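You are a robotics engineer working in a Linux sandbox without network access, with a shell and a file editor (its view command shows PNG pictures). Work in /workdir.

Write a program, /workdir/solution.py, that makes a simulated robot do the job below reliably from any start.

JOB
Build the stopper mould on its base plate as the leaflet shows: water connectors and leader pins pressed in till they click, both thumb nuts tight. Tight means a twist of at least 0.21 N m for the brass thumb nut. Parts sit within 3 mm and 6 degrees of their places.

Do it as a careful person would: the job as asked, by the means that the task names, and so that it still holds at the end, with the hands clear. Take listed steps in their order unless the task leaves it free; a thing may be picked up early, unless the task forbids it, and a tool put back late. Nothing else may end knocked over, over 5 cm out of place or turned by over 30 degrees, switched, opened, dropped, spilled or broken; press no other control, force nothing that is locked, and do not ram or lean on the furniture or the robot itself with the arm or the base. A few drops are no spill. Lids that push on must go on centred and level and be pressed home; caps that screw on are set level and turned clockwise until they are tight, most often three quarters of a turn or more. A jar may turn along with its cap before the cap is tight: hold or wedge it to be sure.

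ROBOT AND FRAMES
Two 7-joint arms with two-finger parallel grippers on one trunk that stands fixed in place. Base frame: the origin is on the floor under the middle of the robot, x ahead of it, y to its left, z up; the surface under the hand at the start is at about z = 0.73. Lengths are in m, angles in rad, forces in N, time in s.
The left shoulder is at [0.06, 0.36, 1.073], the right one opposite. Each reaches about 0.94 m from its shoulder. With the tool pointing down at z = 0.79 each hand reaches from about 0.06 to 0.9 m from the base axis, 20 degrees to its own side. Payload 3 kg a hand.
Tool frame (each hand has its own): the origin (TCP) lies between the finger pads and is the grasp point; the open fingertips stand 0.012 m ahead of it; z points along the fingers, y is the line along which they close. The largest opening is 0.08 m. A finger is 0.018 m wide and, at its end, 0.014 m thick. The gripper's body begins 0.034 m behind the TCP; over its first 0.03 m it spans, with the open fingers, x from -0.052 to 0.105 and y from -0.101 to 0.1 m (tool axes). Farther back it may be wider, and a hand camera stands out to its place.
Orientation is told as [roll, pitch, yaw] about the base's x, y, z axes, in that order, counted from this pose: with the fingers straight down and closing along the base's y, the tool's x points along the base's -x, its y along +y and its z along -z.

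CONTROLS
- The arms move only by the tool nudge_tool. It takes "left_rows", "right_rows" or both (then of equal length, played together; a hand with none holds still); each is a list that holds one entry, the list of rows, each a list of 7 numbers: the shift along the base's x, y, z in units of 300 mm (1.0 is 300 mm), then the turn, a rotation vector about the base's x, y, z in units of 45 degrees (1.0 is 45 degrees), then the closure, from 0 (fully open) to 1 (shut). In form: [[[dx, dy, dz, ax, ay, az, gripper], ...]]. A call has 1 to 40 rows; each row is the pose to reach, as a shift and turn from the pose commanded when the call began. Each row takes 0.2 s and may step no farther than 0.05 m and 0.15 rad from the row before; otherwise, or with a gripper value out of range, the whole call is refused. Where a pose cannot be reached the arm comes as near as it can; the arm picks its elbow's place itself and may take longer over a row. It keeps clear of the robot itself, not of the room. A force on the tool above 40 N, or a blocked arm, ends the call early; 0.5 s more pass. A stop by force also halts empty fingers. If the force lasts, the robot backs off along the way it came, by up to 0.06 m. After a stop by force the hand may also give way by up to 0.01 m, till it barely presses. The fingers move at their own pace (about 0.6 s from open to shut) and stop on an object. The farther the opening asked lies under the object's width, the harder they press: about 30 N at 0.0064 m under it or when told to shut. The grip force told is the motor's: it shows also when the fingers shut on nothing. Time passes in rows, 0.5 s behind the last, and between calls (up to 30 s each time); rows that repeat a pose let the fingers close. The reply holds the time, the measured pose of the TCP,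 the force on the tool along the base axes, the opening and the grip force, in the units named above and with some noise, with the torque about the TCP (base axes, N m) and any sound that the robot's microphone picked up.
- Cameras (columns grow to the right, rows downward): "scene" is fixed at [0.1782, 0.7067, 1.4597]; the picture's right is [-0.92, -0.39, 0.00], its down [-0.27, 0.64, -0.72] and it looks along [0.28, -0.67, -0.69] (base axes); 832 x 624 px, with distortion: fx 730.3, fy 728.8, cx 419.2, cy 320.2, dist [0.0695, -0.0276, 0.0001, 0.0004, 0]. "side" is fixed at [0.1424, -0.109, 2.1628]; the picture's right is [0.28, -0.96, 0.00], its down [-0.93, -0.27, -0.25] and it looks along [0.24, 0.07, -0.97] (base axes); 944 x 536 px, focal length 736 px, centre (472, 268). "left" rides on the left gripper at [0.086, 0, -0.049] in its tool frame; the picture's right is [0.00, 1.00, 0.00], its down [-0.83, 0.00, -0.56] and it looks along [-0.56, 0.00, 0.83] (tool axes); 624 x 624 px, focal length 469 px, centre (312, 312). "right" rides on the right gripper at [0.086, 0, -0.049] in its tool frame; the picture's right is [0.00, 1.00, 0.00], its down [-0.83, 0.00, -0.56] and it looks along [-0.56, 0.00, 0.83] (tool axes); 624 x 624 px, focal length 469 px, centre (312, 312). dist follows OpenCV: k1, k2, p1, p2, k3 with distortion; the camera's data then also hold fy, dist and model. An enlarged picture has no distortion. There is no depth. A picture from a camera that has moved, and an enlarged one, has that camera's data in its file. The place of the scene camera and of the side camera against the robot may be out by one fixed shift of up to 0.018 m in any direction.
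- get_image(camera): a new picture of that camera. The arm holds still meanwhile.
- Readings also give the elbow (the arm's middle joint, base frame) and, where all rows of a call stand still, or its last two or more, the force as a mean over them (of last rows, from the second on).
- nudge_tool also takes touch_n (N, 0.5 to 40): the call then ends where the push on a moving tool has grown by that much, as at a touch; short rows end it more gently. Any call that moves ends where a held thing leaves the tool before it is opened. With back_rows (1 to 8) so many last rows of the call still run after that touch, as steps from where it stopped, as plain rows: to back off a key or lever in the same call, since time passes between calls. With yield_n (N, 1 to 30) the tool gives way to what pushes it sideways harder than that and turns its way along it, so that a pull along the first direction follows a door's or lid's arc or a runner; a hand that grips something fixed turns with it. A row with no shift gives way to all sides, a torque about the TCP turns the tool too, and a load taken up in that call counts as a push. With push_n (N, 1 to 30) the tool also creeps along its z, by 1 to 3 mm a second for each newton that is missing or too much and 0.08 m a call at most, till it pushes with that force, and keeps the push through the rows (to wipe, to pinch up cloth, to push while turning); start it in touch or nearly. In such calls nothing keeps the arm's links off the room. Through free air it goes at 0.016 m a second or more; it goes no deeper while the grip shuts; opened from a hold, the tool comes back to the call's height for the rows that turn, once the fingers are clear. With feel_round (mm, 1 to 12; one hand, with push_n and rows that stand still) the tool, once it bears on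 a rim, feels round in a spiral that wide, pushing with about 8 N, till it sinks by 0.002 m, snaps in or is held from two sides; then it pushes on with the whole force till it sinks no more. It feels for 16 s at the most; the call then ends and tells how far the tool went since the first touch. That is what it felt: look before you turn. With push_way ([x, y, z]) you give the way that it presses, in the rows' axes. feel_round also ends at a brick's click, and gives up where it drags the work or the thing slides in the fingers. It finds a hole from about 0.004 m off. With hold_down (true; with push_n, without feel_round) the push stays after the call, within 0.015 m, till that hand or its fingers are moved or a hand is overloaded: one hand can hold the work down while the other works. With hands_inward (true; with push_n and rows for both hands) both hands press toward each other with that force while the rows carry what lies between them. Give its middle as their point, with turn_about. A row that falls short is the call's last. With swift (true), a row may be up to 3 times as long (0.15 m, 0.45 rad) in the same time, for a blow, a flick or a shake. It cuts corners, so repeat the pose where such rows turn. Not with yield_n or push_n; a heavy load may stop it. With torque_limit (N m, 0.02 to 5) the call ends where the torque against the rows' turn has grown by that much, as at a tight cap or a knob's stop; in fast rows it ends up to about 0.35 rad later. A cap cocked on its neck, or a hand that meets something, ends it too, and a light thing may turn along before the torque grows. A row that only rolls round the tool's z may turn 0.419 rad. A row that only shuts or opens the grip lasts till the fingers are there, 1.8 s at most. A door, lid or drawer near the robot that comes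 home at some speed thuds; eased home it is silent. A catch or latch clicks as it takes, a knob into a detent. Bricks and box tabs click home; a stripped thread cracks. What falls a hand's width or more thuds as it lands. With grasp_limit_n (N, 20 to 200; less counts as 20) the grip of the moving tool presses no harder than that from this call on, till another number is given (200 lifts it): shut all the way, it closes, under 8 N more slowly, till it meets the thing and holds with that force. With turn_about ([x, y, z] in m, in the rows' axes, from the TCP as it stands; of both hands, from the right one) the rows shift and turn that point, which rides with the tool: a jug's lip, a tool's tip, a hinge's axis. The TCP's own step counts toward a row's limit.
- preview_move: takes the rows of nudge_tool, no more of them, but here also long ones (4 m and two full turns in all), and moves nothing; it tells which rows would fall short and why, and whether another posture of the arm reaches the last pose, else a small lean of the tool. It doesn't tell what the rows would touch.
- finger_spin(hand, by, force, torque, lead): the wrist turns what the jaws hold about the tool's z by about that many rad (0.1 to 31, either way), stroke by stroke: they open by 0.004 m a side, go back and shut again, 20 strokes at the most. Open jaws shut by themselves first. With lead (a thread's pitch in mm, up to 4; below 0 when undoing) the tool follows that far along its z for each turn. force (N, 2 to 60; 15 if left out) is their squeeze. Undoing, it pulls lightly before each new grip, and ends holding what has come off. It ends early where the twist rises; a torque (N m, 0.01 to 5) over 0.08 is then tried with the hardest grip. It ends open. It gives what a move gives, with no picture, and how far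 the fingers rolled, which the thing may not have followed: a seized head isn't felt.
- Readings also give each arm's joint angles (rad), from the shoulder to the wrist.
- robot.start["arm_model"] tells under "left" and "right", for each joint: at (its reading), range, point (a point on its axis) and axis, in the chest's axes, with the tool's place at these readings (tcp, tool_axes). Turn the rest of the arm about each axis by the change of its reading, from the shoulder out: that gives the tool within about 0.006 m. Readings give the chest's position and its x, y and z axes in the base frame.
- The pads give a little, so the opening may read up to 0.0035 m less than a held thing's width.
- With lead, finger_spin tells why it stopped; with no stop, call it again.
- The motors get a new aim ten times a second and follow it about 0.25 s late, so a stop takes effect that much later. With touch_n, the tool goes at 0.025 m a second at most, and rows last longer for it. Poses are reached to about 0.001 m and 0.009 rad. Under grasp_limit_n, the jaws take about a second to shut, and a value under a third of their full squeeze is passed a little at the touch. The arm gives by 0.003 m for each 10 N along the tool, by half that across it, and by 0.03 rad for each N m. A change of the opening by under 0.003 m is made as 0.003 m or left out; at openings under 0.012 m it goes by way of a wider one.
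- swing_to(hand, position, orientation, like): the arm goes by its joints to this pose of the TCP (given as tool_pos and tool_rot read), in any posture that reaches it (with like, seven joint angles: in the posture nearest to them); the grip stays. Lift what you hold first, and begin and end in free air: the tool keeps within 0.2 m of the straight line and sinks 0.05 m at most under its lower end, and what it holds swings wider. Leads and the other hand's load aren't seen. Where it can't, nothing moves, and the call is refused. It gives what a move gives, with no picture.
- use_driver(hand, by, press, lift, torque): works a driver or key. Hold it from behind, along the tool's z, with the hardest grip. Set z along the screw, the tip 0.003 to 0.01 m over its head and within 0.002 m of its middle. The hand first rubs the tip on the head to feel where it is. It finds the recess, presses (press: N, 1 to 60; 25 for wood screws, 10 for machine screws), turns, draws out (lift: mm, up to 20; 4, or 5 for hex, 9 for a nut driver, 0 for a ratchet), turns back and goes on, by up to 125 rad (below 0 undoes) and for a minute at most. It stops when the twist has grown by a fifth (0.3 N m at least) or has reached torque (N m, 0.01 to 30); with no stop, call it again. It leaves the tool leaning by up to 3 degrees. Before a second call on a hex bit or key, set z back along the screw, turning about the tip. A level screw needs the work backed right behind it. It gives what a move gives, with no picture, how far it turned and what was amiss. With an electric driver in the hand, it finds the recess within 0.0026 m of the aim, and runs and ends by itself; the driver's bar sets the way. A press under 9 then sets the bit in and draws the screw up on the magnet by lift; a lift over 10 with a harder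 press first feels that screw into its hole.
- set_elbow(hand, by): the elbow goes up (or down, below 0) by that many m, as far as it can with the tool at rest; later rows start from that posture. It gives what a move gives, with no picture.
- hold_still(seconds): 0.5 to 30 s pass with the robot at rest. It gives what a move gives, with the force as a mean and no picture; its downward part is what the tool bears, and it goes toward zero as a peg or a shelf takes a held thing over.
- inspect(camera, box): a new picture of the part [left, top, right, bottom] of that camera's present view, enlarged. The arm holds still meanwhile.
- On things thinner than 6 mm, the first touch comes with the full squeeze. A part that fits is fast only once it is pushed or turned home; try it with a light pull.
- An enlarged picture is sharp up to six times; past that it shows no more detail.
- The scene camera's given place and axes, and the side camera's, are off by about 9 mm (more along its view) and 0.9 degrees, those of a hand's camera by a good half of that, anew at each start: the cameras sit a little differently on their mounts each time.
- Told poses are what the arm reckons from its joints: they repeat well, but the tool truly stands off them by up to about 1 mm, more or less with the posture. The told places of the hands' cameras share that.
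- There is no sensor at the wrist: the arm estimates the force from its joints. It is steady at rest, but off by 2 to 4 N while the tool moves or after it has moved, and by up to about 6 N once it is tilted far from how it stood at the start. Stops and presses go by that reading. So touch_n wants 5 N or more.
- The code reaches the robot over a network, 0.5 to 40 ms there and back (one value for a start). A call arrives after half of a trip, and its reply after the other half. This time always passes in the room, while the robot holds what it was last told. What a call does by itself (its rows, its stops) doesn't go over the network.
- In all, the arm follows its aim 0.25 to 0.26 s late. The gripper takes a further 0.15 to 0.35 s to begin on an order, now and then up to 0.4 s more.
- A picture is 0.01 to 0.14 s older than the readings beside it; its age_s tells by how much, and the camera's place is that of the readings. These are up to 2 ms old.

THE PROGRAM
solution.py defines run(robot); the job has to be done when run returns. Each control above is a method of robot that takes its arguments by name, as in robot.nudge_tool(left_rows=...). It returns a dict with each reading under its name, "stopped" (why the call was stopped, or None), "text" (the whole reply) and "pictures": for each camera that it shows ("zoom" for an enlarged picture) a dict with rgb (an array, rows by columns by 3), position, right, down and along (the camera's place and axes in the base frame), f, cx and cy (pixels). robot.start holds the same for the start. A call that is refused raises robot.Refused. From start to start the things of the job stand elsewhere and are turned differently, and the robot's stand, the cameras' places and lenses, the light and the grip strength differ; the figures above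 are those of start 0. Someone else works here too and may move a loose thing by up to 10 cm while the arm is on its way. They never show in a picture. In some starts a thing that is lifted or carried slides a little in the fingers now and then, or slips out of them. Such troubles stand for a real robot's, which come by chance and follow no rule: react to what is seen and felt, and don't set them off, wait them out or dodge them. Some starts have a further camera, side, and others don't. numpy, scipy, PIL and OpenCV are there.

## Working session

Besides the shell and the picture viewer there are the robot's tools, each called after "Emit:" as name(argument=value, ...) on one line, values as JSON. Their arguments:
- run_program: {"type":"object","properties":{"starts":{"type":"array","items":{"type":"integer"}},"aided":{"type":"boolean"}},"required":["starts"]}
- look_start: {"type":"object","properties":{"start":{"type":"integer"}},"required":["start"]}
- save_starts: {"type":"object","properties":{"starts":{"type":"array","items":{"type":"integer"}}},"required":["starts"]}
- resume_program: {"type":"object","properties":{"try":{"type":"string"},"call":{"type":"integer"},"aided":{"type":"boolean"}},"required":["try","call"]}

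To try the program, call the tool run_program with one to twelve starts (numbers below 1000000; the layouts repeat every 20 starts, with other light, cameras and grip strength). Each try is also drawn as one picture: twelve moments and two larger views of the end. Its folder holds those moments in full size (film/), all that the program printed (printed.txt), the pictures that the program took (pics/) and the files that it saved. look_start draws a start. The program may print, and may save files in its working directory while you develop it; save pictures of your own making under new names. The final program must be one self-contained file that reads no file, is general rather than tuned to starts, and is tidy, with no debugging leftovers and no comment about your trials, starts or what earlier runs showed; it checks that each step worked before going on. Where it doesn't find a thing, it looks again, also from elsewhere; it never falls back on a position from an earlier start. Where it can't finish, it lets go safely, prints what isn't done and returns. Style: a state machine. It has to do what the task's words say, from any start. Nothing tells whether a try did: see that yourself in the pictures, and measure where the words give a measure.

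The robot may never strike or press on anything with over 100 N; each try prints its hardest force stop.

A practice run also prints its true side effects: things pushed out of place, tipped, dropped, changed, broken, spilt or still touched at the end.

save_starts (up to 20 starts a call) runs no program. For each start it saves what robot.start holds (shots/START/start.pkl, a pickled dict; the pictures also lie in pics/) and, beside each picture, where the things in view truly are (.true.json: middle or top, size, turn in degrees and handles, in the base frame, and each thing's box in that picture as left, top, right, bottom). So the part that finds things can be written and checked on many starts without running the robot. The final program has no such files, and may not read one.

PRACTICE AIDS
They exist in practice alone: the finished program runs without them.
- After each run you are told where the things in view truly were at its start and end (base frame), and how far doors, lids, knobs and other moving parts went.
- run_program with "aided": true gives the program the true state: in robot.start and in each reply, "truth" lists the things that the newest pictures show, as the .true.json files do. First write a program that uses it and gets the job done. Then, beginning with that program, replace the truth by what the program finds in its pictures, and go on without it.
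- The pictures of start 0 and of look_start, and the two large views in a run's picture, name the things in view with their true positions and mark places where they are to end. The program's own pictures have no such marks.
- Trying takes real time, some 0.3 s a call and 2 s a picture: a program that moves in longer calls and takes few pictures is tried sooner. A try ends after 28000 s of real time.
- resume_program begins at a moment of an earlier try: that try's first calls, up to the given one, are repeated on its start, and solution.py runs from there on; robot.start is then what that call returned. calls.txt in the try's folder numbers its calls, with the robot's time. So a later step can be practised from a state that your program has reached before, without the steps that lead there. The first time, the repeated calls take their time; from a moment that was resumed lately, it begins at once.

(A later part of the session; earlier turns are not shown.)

```bash
cd /workdir && cat src/e_hand.py; cat heldtest.py heldsum.py
```

```text
# ---------------------------------------------------------------- hands

CAMERA = pose(rotation(Y * -34.26 * DEG) @ rotation(Z * 90 * DEG), (0.0859, 0, -0.0485))
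WIDEST = 0.08
FINGERTIP = 12 * MM
FINGER = Block((23, 27, 47))
BODY_BOXES = np.array([[(-21, -102, -50), (21, 102, -34)], [(-32, -103, -115), (32, 103, -44)],
                       [(-53, -18, -115), (-27, 18, -47)], [(75, -14, -90), (114, 14, -49)],
                       [(32, -14, -115), (85, 14, -72)], [(-60, -60, -300), (60, 60, -108)]]) * MM
FINGER_BOXES = np.array([[(-9, 0, 5), (9, 15, 12)], [(-9.5, 0, -5), (9.5, 18, 5)],
                         [(-10, 0, -18), (10, 22, -5)], [(-11, 0, -34), (11, 27, -18)]]) * MM


class Trouble(Exception):
    """A step did not go as it should."""


def hand_boxes(opening):
    """The hand as boxes in the tool's frame, each given by two opposite corners."""
    finger = FINGER_BOXES + Y * opening / 2
    return np.vstack([BODY_BOXES, finger, finger * [1, -1, 1]])


def lowest_corners(tool, opening):
    """The heights of the lowest corner of the hand's body, and of its fingers."""
    heights = tool[2, 3] + (hand_boxes(opening) * tool[2, :3]).min(axis=1).sum(axis=1)
    return np.array([heights[:len(BODY_BOXES)].min(), heights[len(BODY_BOXES):].min()])


def raised(frame, height):
    return shift(z=max(height - frame[2, 3], 0)) @ frame


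def camera_at(place, yaw, lean):
    """The tool's pose that brings its camera to a place."""
    tool = tool_down((0, 0, 0), yaw, lean)
    return shift(*place - (tool @ CAMERA)[:3, 3]) @ tool


def looking_at(target, distance, yaw, lean):
    """The tool's pose whose camera faces a target from a distance."""
    return camera_at(target - distance * (tool_down((0, 0, 0), yaw, lean) @ CAMERA)[:3, 2], yaw, lean)


class Hand:
    """One arm with its gripper and camera. 'aim' is the pose last commanded, 'tool' the measured one."""

    def __init__(self, robot, side):
        self.robot, self.side = robot, side
        self.sign = 1 if side == "left" else -1
        self.arm = Kinematics(robot.start["arm_model"][side], np.array(robot.start["chest position"]))
        self.home = tool_down((0.40, 0.62 * self.sign, 1.1))
        self.mount, self.white = pose(), None
        self.note(robot.start)
        self.aim, self.opening = self.tool, WIDEST

    def note(self, reply):
        def reading(name):
            return np.array(reply[f"{self.side}_{name}"])

        self.reply = reply
        self.tool = pose(Rotation.from_euler("xyz", reading("tool_rot")).as_matrix(), reading("tool_pos")) @ DOWNWARD
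        self.joints, self.force, self.width = reading("joint angles"), reading("force"), float(reading("grip_width"))

    def heard(self, *sounds):
        return any(sound in str(self.reply.get("heard")) for sound in sounds)

    def arrive(self, reply, goal):
        """Takes in the reply to a move and tells whether it got there."""
        self.note(reply)
        distance, angle = gap(self.tool, goal)
        self.aim = self.tool if reply["stopped"] else goal
        return not reply["stopped"] and distance < 4 * MM and angle < 0.06

    def glide(self, goal, stride=0.04, pause=0, **options):
        """Moves straight to a pose, by rows of a given length."""
        distance, angle = gap(goal, self.aim)
        count = int(min(np.ceil(max(distance / stride, angle / 0.12, 1)), 40 - pause))
        move = np.r_[(goal[:3, 3] - self.aim[:3, 3]) / 0.3,
                     rotation_vector(goal[:3, :3] @ self.aim[:3, :3].T) / (np.pi / 4)]
        rows = [[*(move * min(row / count, 1)).tolist(), float(1 - self.opening / WIDEST)]
                for row in range(1, count + pause + 1)]
        return self.arrive(self.robot.nudge_tool(**{f"{self.side}_rows": [rows]}, **options), goal)

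    def move(self, goal, **options):
        """Moves through free air, where the tool stands just as it is commanded."""
        for _ in range(2):
            if self.glide(goal, **options):
                return
            self.aim = self.tool
            if self.reply["stopped"]:
                break
        raise Trouble(f"the {self.side} hand was held up ({self.reply['stopped'] or 'out of reach'})")

    def ease(self):
        """Takes the load off the tool by commanding it to where it is."""
        if gap(self.aim, self.tool)[0] > MM:
            self.glide(self.tool, stride=5 * MM)

    def back_off(self, way):
        """Draws away from a contact."""
        self.ease()
        self.glide(shift(*way) @ self.aim, stride=0.01)
        self.aim = self.tool

    def grip(self, opening):
        self.opening = min(opening, WIDEST)
        self.glide(self.aim, pause=1)

    def withdraw(self):
        """Eases the fingers off whatever they touch and draws them back."""
        if gap(self.aim, self.home)[0] > 0.01:
            self.grip(max(self.opening, self.width + 0.008))
            self.back_off(-0.07 * self.tool[:3, 2])

    def twirl(self, angle, force, torque, pitch):
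        """Screws on what lies between the fingers, and returns how far they rolled."""
        self.note(self.robot.finger_spin(hand=self.side, by=float(angle), force=force, torque=torque, lead=pitch / MM))
        self.aim, self.opening = self.tool, self.width
        return self.reply["fingers rolled"]

    def swing(self, goal, posture=None, retry=True):
        """Goes to a pose by the joints, through free air; where that is refused, straight for half of the way."""
        posture = self.arm.solve(goal) if posture is None else self.arm.follow(goal, posture)
        if posture is None:
            raise Trouble(f"the {self.side} arm has no posture for a pose")
        orientation = Rotation.from_matrix((goal @ DOWNWARD)[:3, :3]).as_euler("xyz")
        try:
            reply = self.robot.swing_to(hand=self.side, position=goal[:3, 3].tolist(),
                                        orientation=orientation.tolist(), like=posture.tolist())
        except self.robot.Refused as refusal:
            if not retry:
                raise Trouble(f"the {self.side} arm could not swing ({refusal})") from refusal
            halfway = self.arm.forward((self.joints + posture) / 2)[0]
            self.move(pose(halfway[:3, :3], (self.aim[:3, 3] + goal[:3, 3]) / 2))
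            self.swing(goal, posture, retry=False)
            return
        if not self.arrive(reply, goal):
            self.aim = self.tool
            raise Trouble(f"the {self.side} arm's swing was cut short ({reply['stopped']})")

    def picture(self, target=None, radius=None):
        """A picture as it comes, enlarged around a target if one is given."""
        if target is None:
            return self.robot.get_image(camera=self.side)["pictures"][self.side]
        local = carry(inverse(self.tool @ CAMERA @ self.mount), target)
        half = np.clip(469 * radius / local[2], 60, 311)
        middle = np.clip(312 + 469 * local[:2] / local[2], half, 624 - half)
        box = np.r_[middle - half, middle + half].astype(int).tolist()
        return self.robot.inspect(camera=self.side, box=box)["pictures"]["zoom"]

    def look(self, target=None, radius=None):
        picture = self.picture(target, radius)
        if self.white is None:
            pixels = picture["rgb"][:450].reshape(-1, 3) + 1.0
            self.white = np.median(pixels / pixels.mean(axis=1, keepdims=True), axis=0)
        fingers = [(FINGER, self.tool @ shift(0, side * (self.width / 2 + FINGER.half[1] + MM), -34 * MM))
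                   for side in (1, -1)]
        return View(picture, self.mount, self.white, fingers)
import sys,os
os.environ['OMP_NUM_THREADS']='1'; os.environ['OPENBLAS_NUM_THREADS']='1'
exec(open('/workdir/off.py').read())
cv2.setNumThreads(1); dev_view=lambda *a,**k:None
np.set_printoptions(precision=1,suppress=True,linewidth=190)
def cases(pick):
    for d in sorted(glob.glob('/workdir/runs/029_*')+glob.glob('/workdir/runs/03[2-9]_*')):
        run=os.path.basename(d); L=open(d+'/log.txt').read().splitlines(); first=False
        for l in L:
            if l.startswith('== '): kind=' '.join(l.split()[4:-2]); first='aside=False' in l
            if l.endswith(' insert') and first:
                first=False
                if pick(kind): yield run,int(l.split()[1][1:])
if __name__=='__main__':
    part=int(sys.argv[1]); pins=sys.argv[2]=='pins'
    C=list(cases(lambda k:(k=='ejector pin')==pins)); C=C[part::2] if pins else C[part::8]
    for run,call in C:
        f=f'/workdir/runs/{run}/state_{call:04d}_insert.pkl'; b=restore(open(f,'rb').read(),None,os.path.dirname(f)); h=b.carrier
        v=view_for(run,b,h,call)
        if v is None: continue
        tall=[(s,fr) for s,fr in b.site.mould() if s.height>0.06]; out=[]
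        for dz in (0,0.004,0.011):
            r=find_in_fingers(b.thing.kind.shape,h.tool@shift(z=-dz)@b.held,h.tool,[v],tall)
            if r is None: out.append('None'); continue
            M=inverse(h.tool)@r@inverse(b.held); e=(inverse(h.tool)@r)[:3,3]-b.held[:3,3]
            out.append(f"{e[0]*1e3:5.1f} {e[2]*1e3:5.1f} {rotation_vector(M[:3,:3])[1]/DEG:5.1f}")
        print(run,call,ab(b.thing.kind),'|',' | '.join(out),flush=True)
import sys,numpy as np
rows=[l for f in sys.argv[1:] for l in open(f)]; bad=[0,0,0]
for l in rows:
    p=[np.array(x.split(),float) if 'None' not in x else np.full(3,99.) for x in l.split('|')[1:]]
    b=[abs(p[0][0])>1.5 or abs(p[0][1])>2.5 or abs(p[0][2])>2]+[abs(x[0]-p[0][0])>1.2 or abs(x[1]-p[0][1])>2.5 for x in p[1:]]
    bad=np.add(bad,b)
    if b[0]: print(l.rstrip())
print(len(rows),'bad',bad)
```

```bash
cd /workdir && sed -n 1,330p src/f_plan.py
```

```text
# ---------------------------------------------------------------- planning

LEANS = np.array([0, 15, -15, -22, 30, -30, 45]) * DEG
FINGER_ROOM = 4 * MM
TIP_ROOM = 2.7 * MM
LEAST_ROOM = np.array([3, 0.5]) * MM
CRUISE = 0.2
BARE_LIFT, SAFE_FROM_EDGE = 6 * MM, 0.1
SHOVE_GAP, SHOVE_STEP, SHOVE_EASE = 3 * MM, 10 * MM, 0.95
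ARM_BASE = Turned([(0, 105), (500, 105)])
PLATFORM_EDGE = Block((50, 1000, 75))


@dataclass(eq=False)
class Hold:
    """A way to hold a part: the tool's pose in the part's frame, the width between the pads,
    and the slack that each open finger leaves."""

    tool: np.ndarray
    width: float
    cost: float = 0.0
    slack: float = FINGER_ROOM

    @property
    def opening(self):
        return min(self.width + 2 * self.slack, WIDEST)


@dataclass(eq=False)
class Stance:
    """A hand at a part: its hold, where the part then is, and the arm's posture."""

    hand: Hand
    hold: Hold
    frame: np.ndarray
    posture: np.ndarray
    cost: float

    @property
    def tool(self):
        return self.frame @ self.hold.tool


@dataclass(eq=False)
class Station:
    """A pose of a hand from which the bench was first seen, and that view."""

    hand: Hand
    tool: np.ndarray
    view: View


def holds(thing, for_handover=False):
    """The ways to take a resting thing from above, cheapest first. Those for a handover leave its top free;
    others may take a lying thing askew or by its ends."""
    shape, frame, grip = thing.kind.shape, thing.straightened().frame, thing.kind.grip * MM
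    surface = shape.surface()
    heights = carry(frame, surface)[:, 2]
    if thing.lies:
        centre = carry(frame, Z * (shape.height - grip - FINGERTIP if for_handover else shape.height / 2))
        depth = min(FINGERTIP, centre[2] - heights.min() - TIP_ROOM)
        yaw, leans = heading(frame, 2), LEANS
        ways = [(0, x, -x / 6) for x in (0, -4, -8, -12, -17)] if for_handover else [
            (turn + skew, x, abs(x) / 5 + abs(skew) / 10 + (turn % 180 != 0))
            for turn in range(0, 360, 90 if shape.height < WIDEST else 180) for skew in range(-30, 31, 10)
            for x in ((0, 3, -3, 6, -6) if turn % 180 else (0, 6, -6, 12, -12, 19, -19, 29, -29, 38, -38))]
    else:
        centre, depth = np.r_[thing.middle[:2], heights.max() - grip / 2], grip / 2
        yaw, leans = heading(frame), LEANS[:-1]
        ways = [(0, 0, 0)] if isinstance(shape, Turned) else [
            (turn, x, abs(x) / 12) for turn, half in zip((0, 90), shape.half) for x in (0, 12, -12, 25, -25, 40, -40)
            if abs(x) * MM < 0.65 * half]
    tilted = isinstance(shape, Block) and gap(frame, thing.frame)[1] > 4 * DEG
    lifts = np.arange(0, grip - 4 * MM, 2.5 * MM) if tilted else [0.0]
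    found = []
    for (turn, x, cost), lean, lift in itertools.product(ways, leans, lifts):
        rise = lift + 9 * MM * abs(np.sin(lean)) - depth * (1 - np.cos(lean))
        tool = (inverse(frame) @ shift(*centre) @ spin(Z, yaw + turn * DEG)
                @ tool_down((x * MM, 0, rise), 0, lean) @ shift(z=depth - FINGERTIP))
        between = carry(inverse(tool), surface)
        between = between[between[:, 2] < FINGERTIP]
        inner, outer = (between[np.abs(between[:, 0]) < reach * MM, 1] for reach in (7, 11))
        if len(inner) and np.ptp(outer) - np.ptp(inner) < 3 * MM and np.ptp(outer) < WIDEST - 2 * FINGER_ROOM:
            tool = tool @ shift(y=(outer.max() + outer.min()) / 2)
            cost += lift / MM + np.arccos(min(-(thing.frame @ tool)[2, 2], 1)) / (12 * DEG)
            found += [Hold(tool, np.ptp(outer), cost), Hold(tool, np.ptp(outer), cost + 3, FINGER_ROOM / 2)]
    return sorted(found, key=lambda hold: hold.cost)


def shoves(thing, way):
    """The ways to set shut fingers behind a thing so as to push it along a way, cheapest first."""
    surface, across = carry(thing.frame, thing.kind.shape.surface()), np.cross(Z, way)
    fingers = hand_boxes(0)[len(BODY_BOXES):]

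    def touch(tool):
        """How far the fingers go till they meet the thing."""
        ends = (carry(inverse(tool), surface)[:, None, None] - fingers) / (way @ tool[:3, :3] + 1e-9)
        enter, leave = ends.min(axis=2).max(axis=2), ends.max(axis=2).min(axis=2)
        return enter[enter < leave].min(initial=np.inf)

    heights = np.arange(surface[:, 2].min() + TIP_ROOM, surface[:, 2].max() - 3 * MM, max(np.ptp(surface[:, 2]) / 6, 3 * MM))
    ways = [(abs(side) * 3 + abs(lean) / (25 * DEG) + (turn % 3 > 0) + rank / 2, side, lean, turn, height)
            for side in (0, 0.5, -0.5, 1, -1) for lean in LEANS for turn in range(12) for rank, height in enumerate(heights)]
    for cost, side, lean, turn, height in sorted(ways):
        tool = tool_down(thing.middle + across * side * np.ptp(surface @ across) / 2, np.arctan2(*way[1::-1]) + turn * np.pi / 6, lean)
        tool = shift(z=height - lowest_corners(tool, 0)[1]) @ tool
        reach, overhangs = touch(tool), tool[:3, 2] @ way < -0.4
        if touch(shift(z=3 * MM) @ tool) < reach + 6 * MM:
            yield Hold(inverse(thing.frame) @ shift(*way * (reach - SHOVE_GAP * (not overhangs))) @ tool, 0.0, cost, 0.0)


def twins(kind, frame):
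    """The poses in which a resting part would look the same."""
    thing = Thing(kind, frame)
    if thing.lies:
        return [frame, thing.turned(rotation(Z * np.pi)).frame] if kind.shape.reversible else [frame]
    count = 2 if isinstance(kind.shape, Block) else 18
    return [frame @ spin(Z, 2 * np.pi * i / count) for i in range(count)]


def room(tool, opening, cloud):
    """How far the hand's body and its fingers keep from a cloud of points."""
    boxes = hand_boxes(opening).astype(np.float32)
    local = carry(inverse(tool), cloud).astype(np.float32)
    local = local[np.all((local > [-0.08, -0.12, -0.3]) & (local < [0.13, 0.12, 0.03]), axis=1)]
    beyond = np.maximum(np.abs(local[:, None] - boxes.mean(axis=1)) - np.ptp(boxes, axis=1) / 2, 0)
    distances = np.sqrt(np.einsum("pbk,pbk->pb", beyond, beyond).min(axis=0, initial=1))
    return distances[:len(BODY_BOXES)].min(), distances[len(BODY_BOXES):].min()


def meeting_turn(kind, giving, taking):
    """The turn about a part's axis that gives a second hand's hold most room beside the first, or None."""
    giver = np.vstack([Block((high - low) / MM).surface() + (low + high) / 2 - Z * abs(high - low) / 2
                       for low, high in np.sort(hand_boxes(giving.width), axis=1)])
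    giver = carry(giving.tool, giver)
    turns = [spin(Z, angle * DEG) for angle in range(0, 360, 180 if isinstance(kind.shape, Block) else 90)]
    rooms = np.array([room(turn @ taking.tool, taking.opening, giver) for turn in turns])
    merits = np.where((rooms > [6 * MM, MM]).all(axis=1), rooms[:, 0], 0)
    return turns[merits.argmax()] if merits.any() else None


class Site:
    """What is known of the bench: the assembly, the loose things and the clutter."""

    def __init__(self, base):
        self.base = base
        self.level = base[2, 3] - BASE_PLATE.shape.height
        self.slab = Thing(BASE_PLATE, base @ Assembly.SLAB[1])
        self.built, self.things, self.leads, self.blanks, self.phantoms = [], [], [], [], []
        self.clutter = np.zeros((0, 3))
        self.setbacks, self.stations = [], []
        self.area = None

    @property
    def assembly(self):
        return Assembly([(step.kind.shape, step.place) for step in self.built])

    def mould(self, step=None):
        """The assembly as (shape, pose): as it stands, or as it will when a step comes up."""
        steps = self.built if step is None else STEPS[:STEPS.index(step)]
        members = Assembly([(each.kind.shape, each.place) for each in steps]).members
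        return [(shape, self.base @ frame) for shape, frame in members]

    def solids(self, *without, step=None):
        """Everything whose shape is known, as (shape, pose)."""
        return self.mould(step) + [(thing.kind.shape, thing.frame) for thing in self.things if thing not in without]

    def step_for(self, kind):
        return next(step for step in STEPS[len(self.built):] if step.kind is kind)

    @property
    def known(self):
        """Everything whose place is known, as things."""
        posts = [Thing(Kind("post", shape), self.base @ frame) for shape, frame in Assembly.POSTS]
        return [self.slab, *posts, *(Thing(step.kind, self.base @ step.place) for step in self.built), *self.things]

    def lacks(self, kind):
        """How many things of a kind are not accounted for."""
        return kind.count - sum(each.kind is kind for each in (*self.built, *self.things))

    @property
    def missing(self):
        return [kind for kind in PARTS if self.lacks(kind)]

    def wants(self, thing):
        """Whether a thing is one of the missing ones, and not a known one seen as something else."""
        return self.lacks(thing.kind) > 0 and not any(
            other.encloses(thing.middle, 2 * MM) or other.kind is thing.kind and thing.encloses(other.middle, 2 * MM)
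            for other in self.known + [phantom for phantom in self.phantoms if phantom.kind is thing.kind])

    def trust(self, thing):
        """How far a sighting counts: less where it lies under what the first survey found to be clutter."""
        over = self.clutter[self.clutter[:, 2] > thing.top + 10 * MM, :2]
        return 0.6 if self.area is not None and np.any(np.linalg.norm(over - thing.middle[:2], axis=1) < 6 * MM) else 1.0

    def admit(self, thing):
        if self.wants(thing):
            self.things.append(thing)
            self.clutter = self.clutter[~thing.encloses(self.clutter, 16 * MM)]

    def doubt(self, thing):
        """Makes a thing a lead, the first to be followed up."""
        self.things.remove(thing)
        self.leads.append(Thing(thing.kind, thing.frame, 1.0))

    def update(self, views, upset, earlier=()):
        """Takes in wide views. What they no longer bear out, and where missing things may be, become leads.
        Given earlier views from the same places, missing things are looked for where something has changed."""
        for thing in [thing for thing in self.things if thing.kind in PARTS]:
            others = solids_near(self.solids(thing), thing.middle)
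            corners = carry(thing.frame, thing.kind.shape.corners(0))
            clear = nearest_views([view for view in views if view.shows(corners, others).mean() > 0.7], thing.middle)
            if clear and graded(thing.kind, thing.frame, clear, others).score < PLAUSIBLE:
                self.doubt(thing)
        if not self.missing:
            return
        fresh = [view.since(before) for view, before in zip(views, earlier)] or views
        overview = Overview([view.apart_from(self.solids()) for view in fresh] if upset else fresh, self.level, self.area)
        dev_masks(overview.views)  # DEV
        kinds = [kind for kind in (*PARTS, PIN_RACK, LONG_RACK) if self.lacks(kind)]
        blocks = [lead for kind in kinds if isinstance(kind.shape, Block)
                  for lead in overview.leads(kind, self.known, upset and kind in PARTS)]
        for lead in sorted(blocks, key=by_score, reverse=True):
            if lead.score > (SURE if not upset or lead.kind not in PARTS else 1):
                self.admit(lead)
        for rack, pocket in itertools.product([thing for thing in self.things if thing.kind is PIN_RACK], PIN_POCKETS):
            pin = settle(Thing(EJECTOR_PIN, rack.frame @ pocket), views, 2 * MM, [(rack.kind.shape, rack.frame)])
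            if pin.score > PLAUSIBLE:
                self.admit(pin)
            elif pin.score > FAINT:
                self.leads.append(Thing(EJECTOR_PIN, pin.frame, SURE))
        self.leads += blocks + [lead for kind in kinds if isinstance(kind.shape, Turned) and self.lacks(kind)
                                for lead in overview.leads(kind, self.known, upset)]

    def next_leads(self):
        """Takes the likeliest lead off the list, with the others at that spot. Spots that drew a blank come later."""
        self.leads = sorted((lead for lead in self.leads if self.wants(lead)),
                            key=lambda lead: -lead.score * self.trust(lead) * 0.6 ** sum(map(lead.matches, self.blanks)))
        same = [lead for lead in self.leads if lead.matches(self.leads[0])]
        self.leads = [lead for lead in self.leads if lead not in same]
        return same[:3]

    def base_in(self, view, step, frame):
        """The base plate's pose as one view has it; the step's part at its pose is in the way."""
        ways = freedoms([(X, MM), (Y, MM), (Z, 0.5 * MM)], [(Z, 0.003)])
        return fit(self.assembly, self.base, [view], ways, 2 * MM, [(step.kind.shape, frame)],
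                   carry(self.base, step.place[:3, 3]))

    def seating(self, step, view):
        """The step's part as a view shows it on its guides, and its height above its place."""
        shape = step.kind.shape
        base = self.base_in(view, step, self.base @ step.place)
        others = [(member, base @ frame) for member, frame in self.assembly.members]
        seat = base @ step.place

        def merit(frame):
            return support(shape, frame, [view], 0.5 * MM, others)[0] - 0.05 * (frame[2, 3] - seat[2, 3] > 2 * MM)

        ways = freedoms([(X, 0.3 * MM), (Y, 0.3 * MM), (Z, MM)], [(X, 0.02), (Y, 0.02), (Z, 0.01)])
        found = max((fit(shape, seat @ shift(z=rise * MM), [view], ways, 2 * MM, others)
                     for rise in range(0, int(step.mouth - step.z) + 3, 3)), key=merit)
        dev_view("check", view, [(shape, found)], f"score {merit(found):.2f} shift {(found[:3, 3] - seat[:3, 3]) * 1e3} tilt {gap(found, seat)[1] / DEG:.1f} base {(seat - self.base @ step.place)[:3, 3] * 1e3}", others)  # DEV
        frame = faced(Thing(step.kind, found), [view], others).frame
        return Thing(step.kind, self.base @ inverse(base) @ frame, merit(frame)), found[2, 3] - seat[2, 3]

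    def add_clutter(self, points):
        """Takes in points seen on other things, with the columns under them."""
        cell = 8 * MM
        columns = [points[points[:, 2] > self.level + drop] - Z * drop for drop in np.arange(0, 0.1, cell)]
        self.clutter = np.unique(np.rint(np.vstack([self.clutter, *columns]) / cell), axis=0) * cell

    @contextlib.contextmanager
    def risking(self, hand, tool):
        """Notes a hand's pose as a setback, unless what is done there goes well."""
        self.setbacks.append((hand, tool))
        yield
        self.setbacks.pop()

    def penalty(self, hand, tool):
        """What speaks against a hand's pose, after troubles at that spot."""
        gaps = [gap(tool, failed) for each, failed in self.setbacks if each is hand]
        return sum(1.5 + 3 * (angle < 0.25) for distance, angle in gaps if distance < 0.03)

    def cloud(self, *without, step=None):
        solids = self.solids(*without, step=step)
        return np.vstack([self.clutter] + [carry(frame, shape.surface()) for shape, frame in solids])

    def cruise(self, start, end, hang=0.0):
        """The height at which the tool passes over everything between two poses."""
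        cloud = self.cloud()
        a, way = start[:2, 3], end[:2, 3] - start[:2, 3]
        along = np.clip((cloud[:, :2] - a) @ way / (way @ way + 1e-9), 0, 1)
        near = np.linalg.norm(cloud[:, :2] - a - along[:, None] * way, axis=1) < 0.16
        return max(cloud[near, 2].max(initial=0) + 0.05 + hang, self.level + CRUISE)

    def gains(self, thing, way):
        """How much more in the open a thing would be after each step for which it can be pushed along a way."""
        surface, cloud = carry(thing.frame, thing.kind.shape.surface()), self.cloud(thing)
        cloud = cloud[cloud[:, 2] > surface[:, 2].min() + 3 * MM]
        wanted = np.interp(cloud[:, 2] - surface[:, 2].min(), (0.02, 0.05), (0.04, 0.12))
        clutter, others = cKDTree(self.clutter), [other for other in self.known if other is not thing]
        found, limits = [], None
        for moved in np.arange(17) * SHOVE_STEP:
            points, middle = surface + way * moved, thing.middle + way * moved
            margins = np.array([clutter.query(points)[0].min() - 4 * MM, middle[0] - self.base[0, 3] + 0.12,
                                cv2.pointPolygonTest(self.area, middle[:2], True) + 0.03,
                                -sum(other.encloses(points, -1.5 * MM).sum() for other in others)])
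            limits = np.minimum(margins, 0) - MM if limits is None else limits
            if np.any(margins < limits):
                break
            found.append(np.min(np.linalg.norm((cloud - middle)[:, :2], axis=1) / wanted, initial=1) - moved)
        return np.array(found) - found[0]

    def free_spots(self, thing, avoid=None):
        """Roomy poses among the parts for a thing, the best first, and if asked well away from another."""
        shape, straight = thing.kind.shape, thing.straightened().frame
        foot = np.r_[thing.middle[:2], carry(straight, shape.corners(0))[:, 2].min()]
        spots = np.array(list(itertools.product(*map(np.arange, self.area.min(axis=0), self.area.max(axis=0), (0.015, 0.015)))))
        limits = np.array([cv2.pointPolygonTest(self.area, spot, True) for spot in spots]) - shape.half.max() / 2
        if avoid is not None:
            limits = np.minimum(limits, np.linalg.norm(spots - avoid.middle[:2], axis=1) - 0.15)
        spots, limits = spots[limits > 0], limits[limits > 0]
        taken = cKDTree(np.unique(self.cloud(thing)[:, :2].round(2), axis=0))
        options = []
        for yaw in np.arange(8 if thing.lies else 4 if thing.has_heading else 1) * np.pi / 4:
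            turned = spin(Z, yaw) @ shift(*-foot) @ straight
            covered = np.unique(carry(turned, shape.surface())[:, :2].round(2), axis=0)
            space = np.minimum(taken.query(spots[:, None] + covered)[0].min(axis=1, initial=0.05), limits + 0.01)
```

```bash
cd /workdir && sed -n 330,580p src/f_plan.py
```

```text
            space = np.minimum(taken.query(spots[:, None] + covered)[0].min(axis=1, initial=0.05), limits + 0.01)
            merits = (space - 0.06 * np.linalg.norm(spots - thing.middle[:2], axis=1)
                      - 0.12 * np.maximum(self.base[0, 3] - 0.05 - spots[:, 0], 0))
            chosen = []
            for i in np.argsort(-merits):
                if space[i] > 0.01 and len(chosen) < 4 and all(np.linalg.norm(spots[i] - spots[k]) > 0.05 for k in chosen):
                    chosen.append(i)
            options += [(merits[i], shift(*spots[i], self.level) @ turned) for i in chosen]
        return [frame for _, frame in sorted(options, key=lambda option: -option[0])]


class Planner:
    """Chooses hands, holds and postures that keep clear of everything on the site."""

    def __init__(self, site, hands):
        self.site, self.hands, self.accessible = site, hands, []
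        self.body = np.vstack([carry(shift(*hand.arm.points[0, :2], 0.7), ARM_BASE.surface()[::15]) for hand in hands]
                              + [carry(shift(0.1, 0, 0.7), PLATFORM_EDGE.surface()[::9])])

    def is_clear(self, tool, opening, cloud):
        """Whether the hand keeps off the bench and off a cloud of points."""
        return (np.all(lowest_corners(tool, opening) - self.site.level > LEAST_ROOM)
                and np.all(room(tool, opening, cloud) > LEAST_ROOM))

    def stances(self, kind, hold, frame, cloud, rises=(0.0,), alike=True, arm_room=0.015):
        """For each hand the best stance at a part, if need be some way above its pose."""
        cloud = np.vstack([cloud, self.body])
        cloud = cloud[np.linalg.norm(cloud[:, :2] - frame[:2, 3], axis=1) < 0.24]
        best = {}
        for twin in twins(kind, frame) if alike else [frame]:
            rise = next((rise for rise in rises if self.is_clear(shift(z=rise) @ twin @ hold.tool, hold.opening, cloud)), None)
            if rise is None:
                continue
            tool = shift(z=rise) @ twin @ hold.tool
            body, fingers = room(tool, hold.opening, cloud)
            cost = rise / (10 * MM) + 2 * max(1 - body / (15 * MM), 0) + 3 * max(1 - fingers / (5 * MM), 0)
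            for hand in self.hands:
                if hand in best and best[hand].cost <= cost:
                    continue
                posture = hand.arm.solve(tool)
                if (posture is None or hand.arm.room(posture, cloud) < arm_room
                        or hand.arm.follow(raised(tool, self.site.level + CRUISE + 0.04), posture) is None):
                    continue
                total = cost + 2 * hand.arm.strain(posture) + self.site.penalty(hand, tool)
                if hand not in best or total < best[hand].cost:
                    best[hand] = Stance(hand, hold, shift(z=rise) @ twin, posture, total)
        return best

    def placings(self, step, hold, cloud):
        """The stances that bring a part to its place, or so far onto its guides that it slides down them."""
        rises = np.arange(0, step.mouth - step.z - 6 if step.finish == "lay" else 0, 2) * MM
        return self.stances(step.kind, hold, self.site.base @ step.place, cloud, rises if len(rises) else (0.0,))

    def direct(self, thing, step, cloud):
        """The stances for taking an upright part and placing it with the same hand."""
        best, lowest = None, np.inf
        for hold in holds(thing):
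            if hold.cost + 1.5 > lowest:
                break
            takings = self.stances(thing.kind, hold, thing.frame, cloud)
            placings = self.placings(step, hold, cloud) if takings else {}
            for hand in takings.keys() & placings.keys():
                cost = hold.cost + takings[hand].cost + placings[hand].cost
                if cost < lowest:
                    best, lowest = (takings[hand], placings[hand]), cost
        return best, lowest

    def via_handover(self, thing, step, cloud):
        """The stances for taking a part with one hand and placing it with the other."""
        best, lowest, placings = None, np.inf, {}
        upright = [hold for hold in holds(Thing(thing.kind, pose())) if hold.tool[2, 2] < -0.999]
        for hold in holds(thing, True):
            if hold.cost + 1.5 > lowest:
                break
            for taking in self.stances(thing.kind, hold, thing.frame, cloud).values():
                other = next((other for other in upright if meeting_turn(thing.kind, hold, other) is not None), None)
                if other is not None and other not in placings:
                    placings[other] = self.placings(step, other, cloud)
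                for placing in placings.get(other, {}).values():
                    cost = 1 + hold.cost + other.cost + taking.cost + placing.cost
                    if placing.hand is not taking.hand and cost < lowest:
                        best, lowest = (taking, placing), cost
        return best, lowest

    def meeting(self, giver, giving, taker, taking):
        """The pose of a part at which two hands hold it with ease; their tools are given in its frame."""
        apart = unit(giving[:3, 2] - taking[:3, 2])
        options = []
        for roll in np.arange(12) * np.pi / 6:
            frame = (shift(0.45, 0, self.site.level + 0.28) @ spin(Y, roll)
                     @ pose(align(apart, -giver.sign * Y)) @ shift(*-giving[:3, 3]))
            tools = frame @ giving, frame @ taking
            postures = [hand.arm.solve(tool) if tool[2, 2] < 0.1 else None for hand, tool in zip((giver, taker), tools)]
            if all(posture is not None for posture in postures):
                options.append((giver.arm.strain(postures[0]) + taker.arm.strain(postures[1]), frame))
        if not options:
            raise Trouble("the hands cannot meet")
        return min(options, key=lambda option: option[0])[1]

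    def plan(self, thing, without=None):
        """The stances for taking and for placing a thing when its turn comes, or None, and their cost."""
        step = self.site.step_for(thing.kind)
        cloud = self.site.cloud(without or thing, step=step)
        return self.direct(thing, step, cloud) if thing.stands else self.via_handover(thing, step, cloud)

    def resting(self, thing, hold, hand, avoid=None):
        """The stance that sets a held thing down on a free spot where it is easy to take again."""
        cloud, options = self.site.cloud(thing), []
        for frame in self.site.free_spots(thing, avoid):
            stance = self.stances(thing.kind, hold, frame, cloud).get(hand)
            again, cost = self.plan(Thing(thing.kind, frame), thing) if stance else (None, None)
            options += [(stance.cost + cost, stance)] if again else []
            if len(options) == 4:
                break
        return min(options, key=lambda option: option[0])[1] if options else None

    def off_edge(self, thing, stance):
        """The shift that takes a round part, barely lifted, away from the bench's edge as far as the way is clear."""
        shape, cloud = thing.kind.shape, np.vstack([self.site.cloud(thing), self.body])
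        cloud = cloud[np.linalg.norm((cloud - thing.middle)[:, :2], axis=1) < 0.35]
        surface, others = carry(thing.frame, shape.surface()), cKDTree(cloud)
        ahead = self.site.base[0, 3] - SAFE_FROM_EDGE - thing.middle[0] if isinstance(shape, Turned) else 0

        def is_free(way):
            tool = shift(*way) @ stance.tool
            posture = stance.hand.arm.follow(tool, stance.posture)
            return (others.query(surface + way)[0].min() > 8 * MM and min(room(tool, stance.hold.width, cloud)) > 8 * MM
                    and posture is not None and stance.hand.arm.room(posture, cloud) > 0.015)

        runs = [list(itertools.takewhile(is_free, np.outer(np.arange(0.01, ahead, 0.01), (1, slope, 0)) + Z * BARE_LIFT))
                for slope in (0, 0.5, -0.5, 1, -1)]
        longest = max(runs, key=len)
        return longest[-1] if len(longest) > 1 else np.zeros(3)

    def inward(self, thing, stance, moved):
        """A round part that drops near the bench's edge may roll off it, so it is kept low till it is beside the mould.

        Returns the tool's poses for that, after a first shift; none where the part is safe or the way is not clear."""
        site, hand, shape = self.site, stance.hand, thing.kind.shape
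        middle, start = thing.middle + moved * [1, 1, 0], shift(*moved[:2]) @ stance.tool
        ahead, across = site.base[:2, 3] - middle[:2]
        if isinstance(shape, Block) or ahead < 0.05 or site.slab.encloses(middle * [1, 1, 0] + Z * site.level, MM):
            return []
        side = hand.sign if abs(across) < 0.1 else -np.sign(across)
        way = np.array([ahead, across + side * max(abs(across), 0.24), 0])
        cloud = np.vstack([site.cloud(thing), self.body])
        cloud = cloud[np.linalg.norm((cloud - middle - way / 2)[:, :2], axis=1) < np.linalg.norm(way) / 2 + 0.15]
        swept = np.vstack([cloud - way * share for share in np.linspace(0, 1, 20)])
        under = swept[np.linalg.norm((swept - middle)[:, :2], axis=1) < shape.half.max() + 0.02, 2]
        for rise in np.arange(under.max(initial=site.level + 0.028) + 0.012 - site.level, 0.12, 0.01):
            tools = [shift(*way * share + Z * rise) @ start for share in (0, 0.5, 1)]
            if min(room(tools[0], stance.hold.width, swept)) > 0.012:
                postures = [hand.arm.follow(tool, stance.posture) for tool in tools]
                return tools[::2] if all(posture is not None and hand.arm.strain(posture) < 3 for posture in postures) else []
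        return []

    def takings(self, thing, cloud):
        """A few of the best stances for taking a thing anyhow."""
        found = []
        for hold in holds(thing):
            if len(found) >= 3 and hold.cost + 1 > found[2].cost + found[2].hold.cost:
                break
            found += self.stances(thing.kind, hold, thing.frame, cloud).values()
            found.sort(key=lambda stance: stance.cost + stance.hold.cost)
        return found[:3]

    def aside(self, thing, avoid=None):
        """The stances for moving a thing to a better spot, or None."""
        for taking in self.takings(thing, self.site.cloud(thing)):
            placing = self.resting(thing, taking.hold, taking.hand, avoid)
            if placing is not None:
                return taking, placing
        return None

    def shoving(self, thing):
        """The stance of shut fingers behind a thing, and the way to push it further into the open; or None.

        Clutter is mapped on the safe side, so next to the thing the fingers may feel their way into some of it."""
        site, best, highest = self.site, None, 0.02
        yaw = heading(thing.frame, 2 if isinstance(thing.kind.shape, Turned) else 0)
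        cloud = np.vstack([site.cloud(thing), self.body])
        giving = np.zeros((len(cloud), 1))
        giving[:len(site.clutter), 0] = thing.encloses(site.clutter, 0.06)
        near = np.linalg.norm((cloud - thing.middle)[:, :2], axis=1) < 0.35
        for give, turn in itertools.product(np.arange(4 if giving.any() else 1) * 6 * MM, range(16)):
            way = spin(Z, yaw + turn * np.pi / 8)[:3, 0]
            merits = site.gains(thing, way) * 0.9 ** ((turn % 4 > 0) + give / (1.5 * MM))
            options = self.pushes(thing, way, merits, (cloud - giving * way * give)[near], highest)
            for merit, stance, distance in itertools.islice(options, 8):
                if merit > highest:
                    best, highest = (stance, way * (distance + SHOVE_GAP)), merit
        return best

    def pushes(self, thing, way, merits, cloud, least):
        """Clear runs for pushing a thing along a way, as (merit, stance, distance). Each step has its merit."""
        for hold in shoves(thing, way) if merits.max() > least else ():
            worths = merits * SHOVE_EASE ** hold.cost
            if worths.max() < least:
                break
            tools = [shift(*way * SHOVE_STEP * i) @ thing.frame @ hold.tool for i in range(worths.argmax() + 1)]
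            worths = worths[:len(list(itertools.takewhile(lambda tool: self.is_clear(tool, 0.0, cloud), tools)))]
            if worths.max(initial=0) > least:
                for stance in self.stances(thing.kind, hold, thing.frame, cloud, alike=False, arm_room=0.0).values():
                    if stance.hand.arm.follow(tools[worths.argmax()], stance.posture) is not None:
                        yield worths.max() * SHOVE_EASE ** stance.cost, stance, worths.argmax() * SHOVE_STEP

    def tapping(self, thing, step):
        """The best stance from which shut fingers press on the high end of a plate cocked on its guides, or None."""
        shape, cloud = thing.kind.shape, self.site.cloud()
        spots = np.array([(x, y, 0) for x in np.linspace(-1, 1, 7) for y in (-1, 0, 1)]) * (shape.half - 9 * MM) + Z * shape.height
        heights = carry(thing.frame, spots)[:, 2]
        found = []
        for spot, height in itertools.compress(zip(spots, heights), heights > heights.mean()):
            for quarter, lean in itertools.product(range(4), LEANS[LEANS >= 0]):
                tool = tool_down(spot + Z * 9 * MM * np.sin(lean), quarter * np.pi / 2, lean) @ shift(z=-FINGERTIP)
                cost = (heights.max() - height) / MM + abs(spot[1]) / (10 * MM) + lean / (12 * DEG)
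                found += self.stances(thing.kind, Hold(tool, 0.0, cost, 0.0), self.site.base @ step.place, cloud, alike=False).values()
        return min(found, key=lambda stance: stance.cost + stance.hold.cost, default=None)

    def foresight(self):
        """A part that the growing mould would shut in, with the stances for moving it away; or None."""
        site = self.site
        parts = [thing for thing in site.things if thing.kind in PARTS]
        for thing in parts:
            step = site.step_for(thing.kind)
            if step is STEPS[len(site.built)] or thing in self.accessible or not site.slab.encloses(thing.middle, 0.12):
                continue
            if self.takings(thing, site.cloud(*parts, step=step)):
                self.accessible.append(thing)
            elif stances := self.aside(thing):
                return thing, stances
        return None

    def clearing(self, things):
        """What to move first so that one of these things can be put in: itself, or a part in its way.

        Returns that thing and its stances, or None."""
        for thing in things:
            if stances := self.aside(thing):
                return thing, stances
        for thing in things:
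            gaps = {other: np.linalg.norm(carry(other.frame, other.kind.shape.surface()) - thing.middle, axis=1).min()
                    for other in self.site.things if other is not thing and other.kind in PARTS and other.kind is not EJECTOR_PIN}
            near = sorted((other for other in gaps if gaps[other] < 0.12), key=gaps.get)
            if near and (self.takings(thing, self.site.cloud(thing, *near)) or not self.shoving(thing)):
                for other in near:
                    if stances := self.aside(other, thing):
                        return other, stances
        return None
```

```bash
cd /workdir && cat src/z_dev.py p.py off.py build.py verify.sh flow.sh lg.sh
```

```text
# ---------------------------------------------------------------- development only
import pickle, time, io, base64
np.set_printoptions(precision=2, suppress=True, linewidth=170)
SHARED = {k.name: k for k in (*PARTS, PIN_RACK, LONG_RACK, BASE_PLATE)}
SHARED.update({f"step{i}": s for i, s in enumerate(STEPS)})
CALLS = [0]
REFS = {}


class Spy:
    def __init__(self, robot):
        self.robot, self.start, self.Refused = robot, robot.start, robot.Refused

    def __getattr__(self, name):
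        def call(**kw):
            CALLS[0] += 1
            r = getattr(self.robot, name)(**kw)
            self.last = r
            extra = {k: v for k, v in r.items() if not k.startswith(("left_", "right_", "chest", "text", "pictures", "truth", "time_s", "stopped")) and "joints allow" not in k and "stops so far" not in k}
            opts = {k: v for k, v in kw.items() if k in ("touch_n", "push_n", "feel_round", "by", "torque", "torque_limit", "yield_n")}
            h = kw.get("hand") or ("left" if "left_rows" in kw else "right")
            if name not in ("get_image", "inspect") and (opts or extra or r.get("stopped") or abs(r[h + "_gripper_force"] - getattr(Spy, h, 0)) > 8):
                print(f"    #{CALLS[0]} t={r['time_s']:.0f} {name} {h} {opts} z={r[h + '_tool_pos'][2]} F={r[h + '_force']} w={r[h + '_grip_width']} g={r[h + '_gripper_force']}", (r.get("stopped") or "").split("hand): ")[-1].replace("the force on the tool changed by as much as was asked", "TOUCH@").split("@")[0][:90], extra or "")
            if name not in ("get_image", "inspect"):
                setattr(Spy, h, r[h + "_gripper_force"])
            return r
        return call


class Saver(pickle.Pickler):
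    def persistent_id(self, obj):
        if isinstance(obj, Spy):
            return "robot"
        if isinstance(obj, View):
            if id(obj) not in REFS:
                REFS[id(obj)] = len(REFS)
                with open(f"ref_{REFS[id(obj)]}.pkl", "wb") as f:
                    pickle.dump({k: v for k, v in obj.__dict__.items() if k not in ("heeded", "screens")}, f)
            return f"view:{REFS[id(obj)]}"
        if isinstance(obj, (Kind, Step)):
            return next(k for k, v in SHARED.items() if v is obj)
        if isinstance(obj, type) and obj.__name__ in globals() and obj.__module__ == Kind.__module__:
            return "class:" + obj.__name__
        return None


def restore(data, robot, folder):
    class Loader(pickle.Unpickler):
        def persistent_load(self, key):
            if key.startswith("view:"):
                view = View.__new__(View)
                view.__dict__.update(pickle.load(open(f"{folder}/ref_{key[5:]}.pkl", "rb")), screens=[])
                if "image" in view.__dict__:
                    view.rgb, view.white = np.uint8(np.clip(view.__dict__.pop("image") / 1.1, 0, 255)), np.float32([1 / 1.1] * 3)
                view.heeded = np.full(view.rgb.shape[:2], 255, np.uint8)
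                return view
            return robot if key == "robot" else globals()[key[6:]] if key.startswith("class:") else SHARED[key]
    return Loader(io.BytesIO(data)).load()


def checkpoint(builder, state):
    name = state.__name__
    built = len(builder.site.built) if builder.site else -1
    if name == "choose" or name == "take":
        print(f"== #{CALLS[0]} {name} {built} {STEPS[built].kind.name if built < len(STEPS) else ''}" + (f" {builder.taking.hand.side}>{builder.placing.hand.side} aside={builder.moving_aside}" if name == "take" else "")) if name == "take" else None
    else:
        print(f"  - #{CALLS[0]} {name}")
    for hand in builder.hands:
        hand.reply = {k: v for k, v in hand.reply.items() if k not in ("pictures", "truth")}
    with open(f"state_{CALLS[0]:04d}_{name}.pkl", "wb") as f:
        Saver(f).dump(builder)
    if STOP_AT is not None and name == "choose" and built >= STOP_AT:
        raise StopIteration


def dev_view(tag, view, items, text, others=()):
    print(f"    #{CALLS[0]} {tag}: {text}")
    im = np.clip(view.image[..., ::-1], 0, 255).astype(np.uint8).copy()
    for shape, frame in items:
        for p in view.edges_of(shape, frame, others)[1]:
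            cv2.circle(im, tuple(int(x * 16) for x in p), 10, (255, 0, 255), -1, cv2.LINE_AA, 4)
    cv2.imwrite(f"dev_{CALLS[0]:04d}_{tag}.jpg", im)


def dev_masks(views):
    if len(views) < 9:
        cv2.imwrite(f"dev_{CALLS[0]:04d}_masks.jpg", np.hstack([np.clip(v.image[..., ::-1] * (0.35 + 0.65 / 255 * v.heeded[..., None]), 0, 255) for v in views[:3]]).astype(np.uint8))


def dev_survey(builder, pairs):
    site = builder.site
    print("base", site.base[:3, 3] * 1e3, heading(site.base) / DEG, "clutter", len(site.clutter))
    print(*[f"{''.join(w[0] for w in t.kind.name.split())}:{t.score:.2f}" for t in site.things])
    im = np.zeros((700, 450, 3), np.uint8)
    for pts, tint in ((site.clutter, (0.3, 0.6, 1)), (site.cloud()[len(site.clutter):], (1, 1, 0.5))):
        for p in pts[np.argsort(pts[:, 2])]:
            cv2.circle(im, (int((p[0] - site.base[0, 3] + 0.3) * 500), int(350 - (p[1] - site.base[1, 3]) * 500)), 2, [float(c * min(255, 60 + (p[2] - site.level) * 1200)) for c in tint], -1)
    cv2.imwrite("dev_map.jpg", im)


import builtins
LOG = open("log.txt", "w")


def print(*a, **k):
    text = " ".join(map(str, a))
    LOG.write(text + "\n"); LOG.flush()
    if not text.startswith((" ", "==", "base ")) and text.count(":0.") < 5:
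        builtins.print(f"#{CALLS[0]} {text[:150]}")


def run(robot):
    spy = Spy(robot)
    try:
        if RESUME is None:
            builder = Builder(spy)
            builder.run(builder.locate_base)
        else:
            CALLS[0] = RESUME[1]
            builder = restore(base64.b64decode(RESUME[0]), spy, RESUME[3])
            builder.run(getattr(builder, RESUME[2]))
    except StopIteration:
        pass
import re
def sub(f,a,b,n=1):
    p=f'/workdir/src/{f}.py'; s=open(p).read(); assert s.count(a)==n,(f,a[:60],s.count(a)); open(p,'w').write(s.replace(a,b))
import glob,pickle,time,sys,json,os
for f in ('a_geom','kin','b_shapes','c_vision','d_find','e_hand','f_plan','g_build','z_dev'):
    exec(compile(open(f'/workdir/src/{f}.py').read(),f,'exec'))
del print
dev_masks=lambda v:None
def state(run,call=None):
    fs=sorted(glob.glob(f'/workdir/runs/{run}/state_*.pkl'))
    f=fs[-1] if call is None else [f for f in fs if int(os.path.basename(f)[6:10])<=call][-1]
    return restore(open(f,'rb').read(),None,os.path.dirname(f))
def getview(run,call,b,width=0.08,side=None):
    f=glob.glob(f'/workdir/runs/{run}/pics/{call:03d}_*.png')[0]; j=json.load(open(f[:-3]+'json')); j['rgb']=cv2.imread(f)[...,::-1]
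    side=side or ('left' if 'left' in f else 'right'); h=[h for h in b.hands if h.side==side][0]
    v=View(j,h.mount,h.white); t=v.told@inverse(CAMERA); v.screens=[(FINGER,t@shift(0,s*(width/2+FINGER.half[1]+MM),-0.034)) for s in (1,-1)]; v.tool=t
    return v
def calls(run): return [int(os.path.basename(f).split('_')[0]) for f in sorted(glob.glob(f'/workdir/runs/{run}/pics/*.png'))]
def draw(v,items,scale=1,others=()):
    im=cv2.resize(np.clip(v.image[...,::-1],0,255).astype(np.uint8),None,fx=scale,fy=scale,interpolation=cv2.INTER_CUBIC)
    for shape,frame in items:
        for p in v.edges_of(shape,frame,others)[1]: cv2.circle(im,tuple(int(x*16) for x in (p+.5)*scale-.5),12,(255,0,255),-1,cv2.LINE_AA,4)
    return im
def picno(run,call):
    cs=[int(l.split()[0]) for l in open(f'/workdir/runs/{run}/calls.txt') if l.split()[-1] in('get_image','inspect')]
    ps=[p for p in sorted(set(calls(run))) if p>0]
    return dict(zip(cs[::-1],ps[::-1]))[call]
def view_at(run,call,b,hand,width=0.08):
    return getview(run,picno(run,call),b,width,hand.side)
def ab(k): return ''.join(w[0] for w in k.name.split())
def topview(site,centre,half=0.16,px=480,tools=()):
    im=np.full((px,px,3),40,np.uint8); k=px/2/half
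    def P(p): return np.c_[px/2-(p[:,1]-centre[1])*k,px/2-(p[:,0]-centre[0])*k]
    pts=site.cloud(); pts=pts[np.argsort(pts[:,2])]; cols=cv2.applyColorMap(np.uint8(np.clip((pts[:,2]-site.level)*1600,0,255))[:,None],cv2.COLORMAP_TURBO)[:,0]
    for p,c in zip(P(pts),cols): cv2.circle(im,tuple(int(v) for v in p),2,[int(x) for x in c],-1)
    for t in site.things: cv2.putText(im,ab(t.kind),tuple(int(v) for v in P(t.middle[None])[0]),0,0.45,(255,255,255),1)
    for tool,op in tools:
        for lo,hi in hand_boxes(op):
            c=np.array(list(itertools.product(*zip(lo,hi)))); cv2.polylines(im,[cv2.convexHull(P(carry(tool,c)).astype(np.int32))],True,(255,255,255),1)
    return im
def view_for(run,b,hand,call):
    """the picture taken from the hand's present pose"""
    eye=(hand.tool@CAMERA)[:3,3]; best=None
    for f in glob.glob(f'/workdir/runs/{run}/pics/*_{hand.side}.json'):
        j=json.load(open(f)); d=np.linalg.norm(np.array(j['position'])-eye)
        if d<0.0015:
            n=int(os.path.basename(f).split('_')[0])
            if best is None or (round(d,4),n)<best[:2]: best=(round(d,4),n)
    return getview(run,best[1],b,hand.width,hand.side) if best else None
"""build.py final | dev [stop=N] [resume=runs/X/state_NNNN_name.pkl] [extra=file]"""
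import sys,base64,os,re
mode=sys.argv[1]; o=dict(a.split('=') for a in sys.argv[2:])
src=''.join(open(f'/workdir/src/{f}.py').read() for f in ('a_geom','kin','b_shapes','c_vision','d_find','e_hand','f_plan','g_build'))
if mode=='final':
    src=''.join(l for l in src.splitlines(True) if not l.rstrip().endswith('# DEV'))
else:
    src+=open('/workdir/src/z_dev.py').read()+f"\nSTOP_AT={o.get('stop')}\n"
    if 'resume' in o:
        m=re.search(r'state_(\d+)_(\w+)\.pkl',o['resume'])
        src+=f"RESUME=({base64.b64encode(open(o['resume'],'rb').read())!r},{int(m[1])},{o.get('state',m[2])!r},{os.path.abspath(os.path.dirname(o['resume']))!r})\n"
    else: src+="RESUME=None\n"
    if 'extra' in o: src+=open(o['extra']).read()
open('/workdir/solution.py','w').write(src); compile(src,'solution.py','exec'); print(len(src.splitlines()),'lines')
#!/bin/bash
# verify.sh batch : clicks and nut stops
for d in runs/$1_*; do echo "$(basename $d) snaps=$(grep -c "heard': 'snap" $d/log.txt) twist=$(grep -i "finger_spin" $d/log.txt | grep -ci "twist") spins=$(grep -c finger_spin $d/log.txt) grip=$(grep -o ' g=[0-9.]*' $d/log.txt | cut -c4- | sort -n | tail -1) heard: $(grep -o "heard': '[a-z ]*" $d/log.txt | cut -c10- | sort | uniq -c | tr -s ' \n' ' ')"; done
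#!/bin/bash
# compact flow of a run's log
awk -F'#' -v a=${2:-0} -v b=${3:-99999} '{split($2,x," "); n=x[1]+0; if (n>0) cur=n; if (cur>=a && cur<=b) print}' /workdir/runs/$1/log.txt | grep "^==\|^  - \|exam:\|^[a-z_]*: " | python3 -c "
import sys,re
for l in sys.stdin:
    l=l.rstrip()
    if m:=re.match(r'== (#\d+) take (\d+) (.*) (\w)\w+>(\w)\w+ aside=(\w)',l): print('\n'+m[1],m[2],''.join(w[0] for w in m[3].split()),m[4]+m[5]+('A' if m[6]=='T' else ''),end='')
    elif m:=re.search(r'exam: (.*) lead (\S+) score (\S+)',l): print(' x('+''.join(w[0] for w in m[1].split()),m[2][1:],m[3][1:]+')',end='')
    elif l.startswith('  - '):
        if l.split()[2] not in ('examine','carry_over','let_go','check','recover','insert','press','hand_over'): print('',l.split()[2],end='')
    elif not re.match(r'\w+:0',l): print(' ['+l[:70]+']',end='')
print()" | grep -v "^#[0-9]* [0-9]* [a-z]* [lr][lr]\( screw\)\?$"
#!/bin/bash
# lg.sh run from to
awk -F'#' -v a=$2 -v b=$3 '{split($2,x," "); n=x[1]+0; if (n>0) cur=n; if (cur>=a && cur<=b) print}' /workdir/runs/$1/log.txt | grep -v "^base\|^  - \|press \[" | sed 's/nudge_tool //; s/{.touch_n.: /{/' | cut -c1-${4:-150}
```

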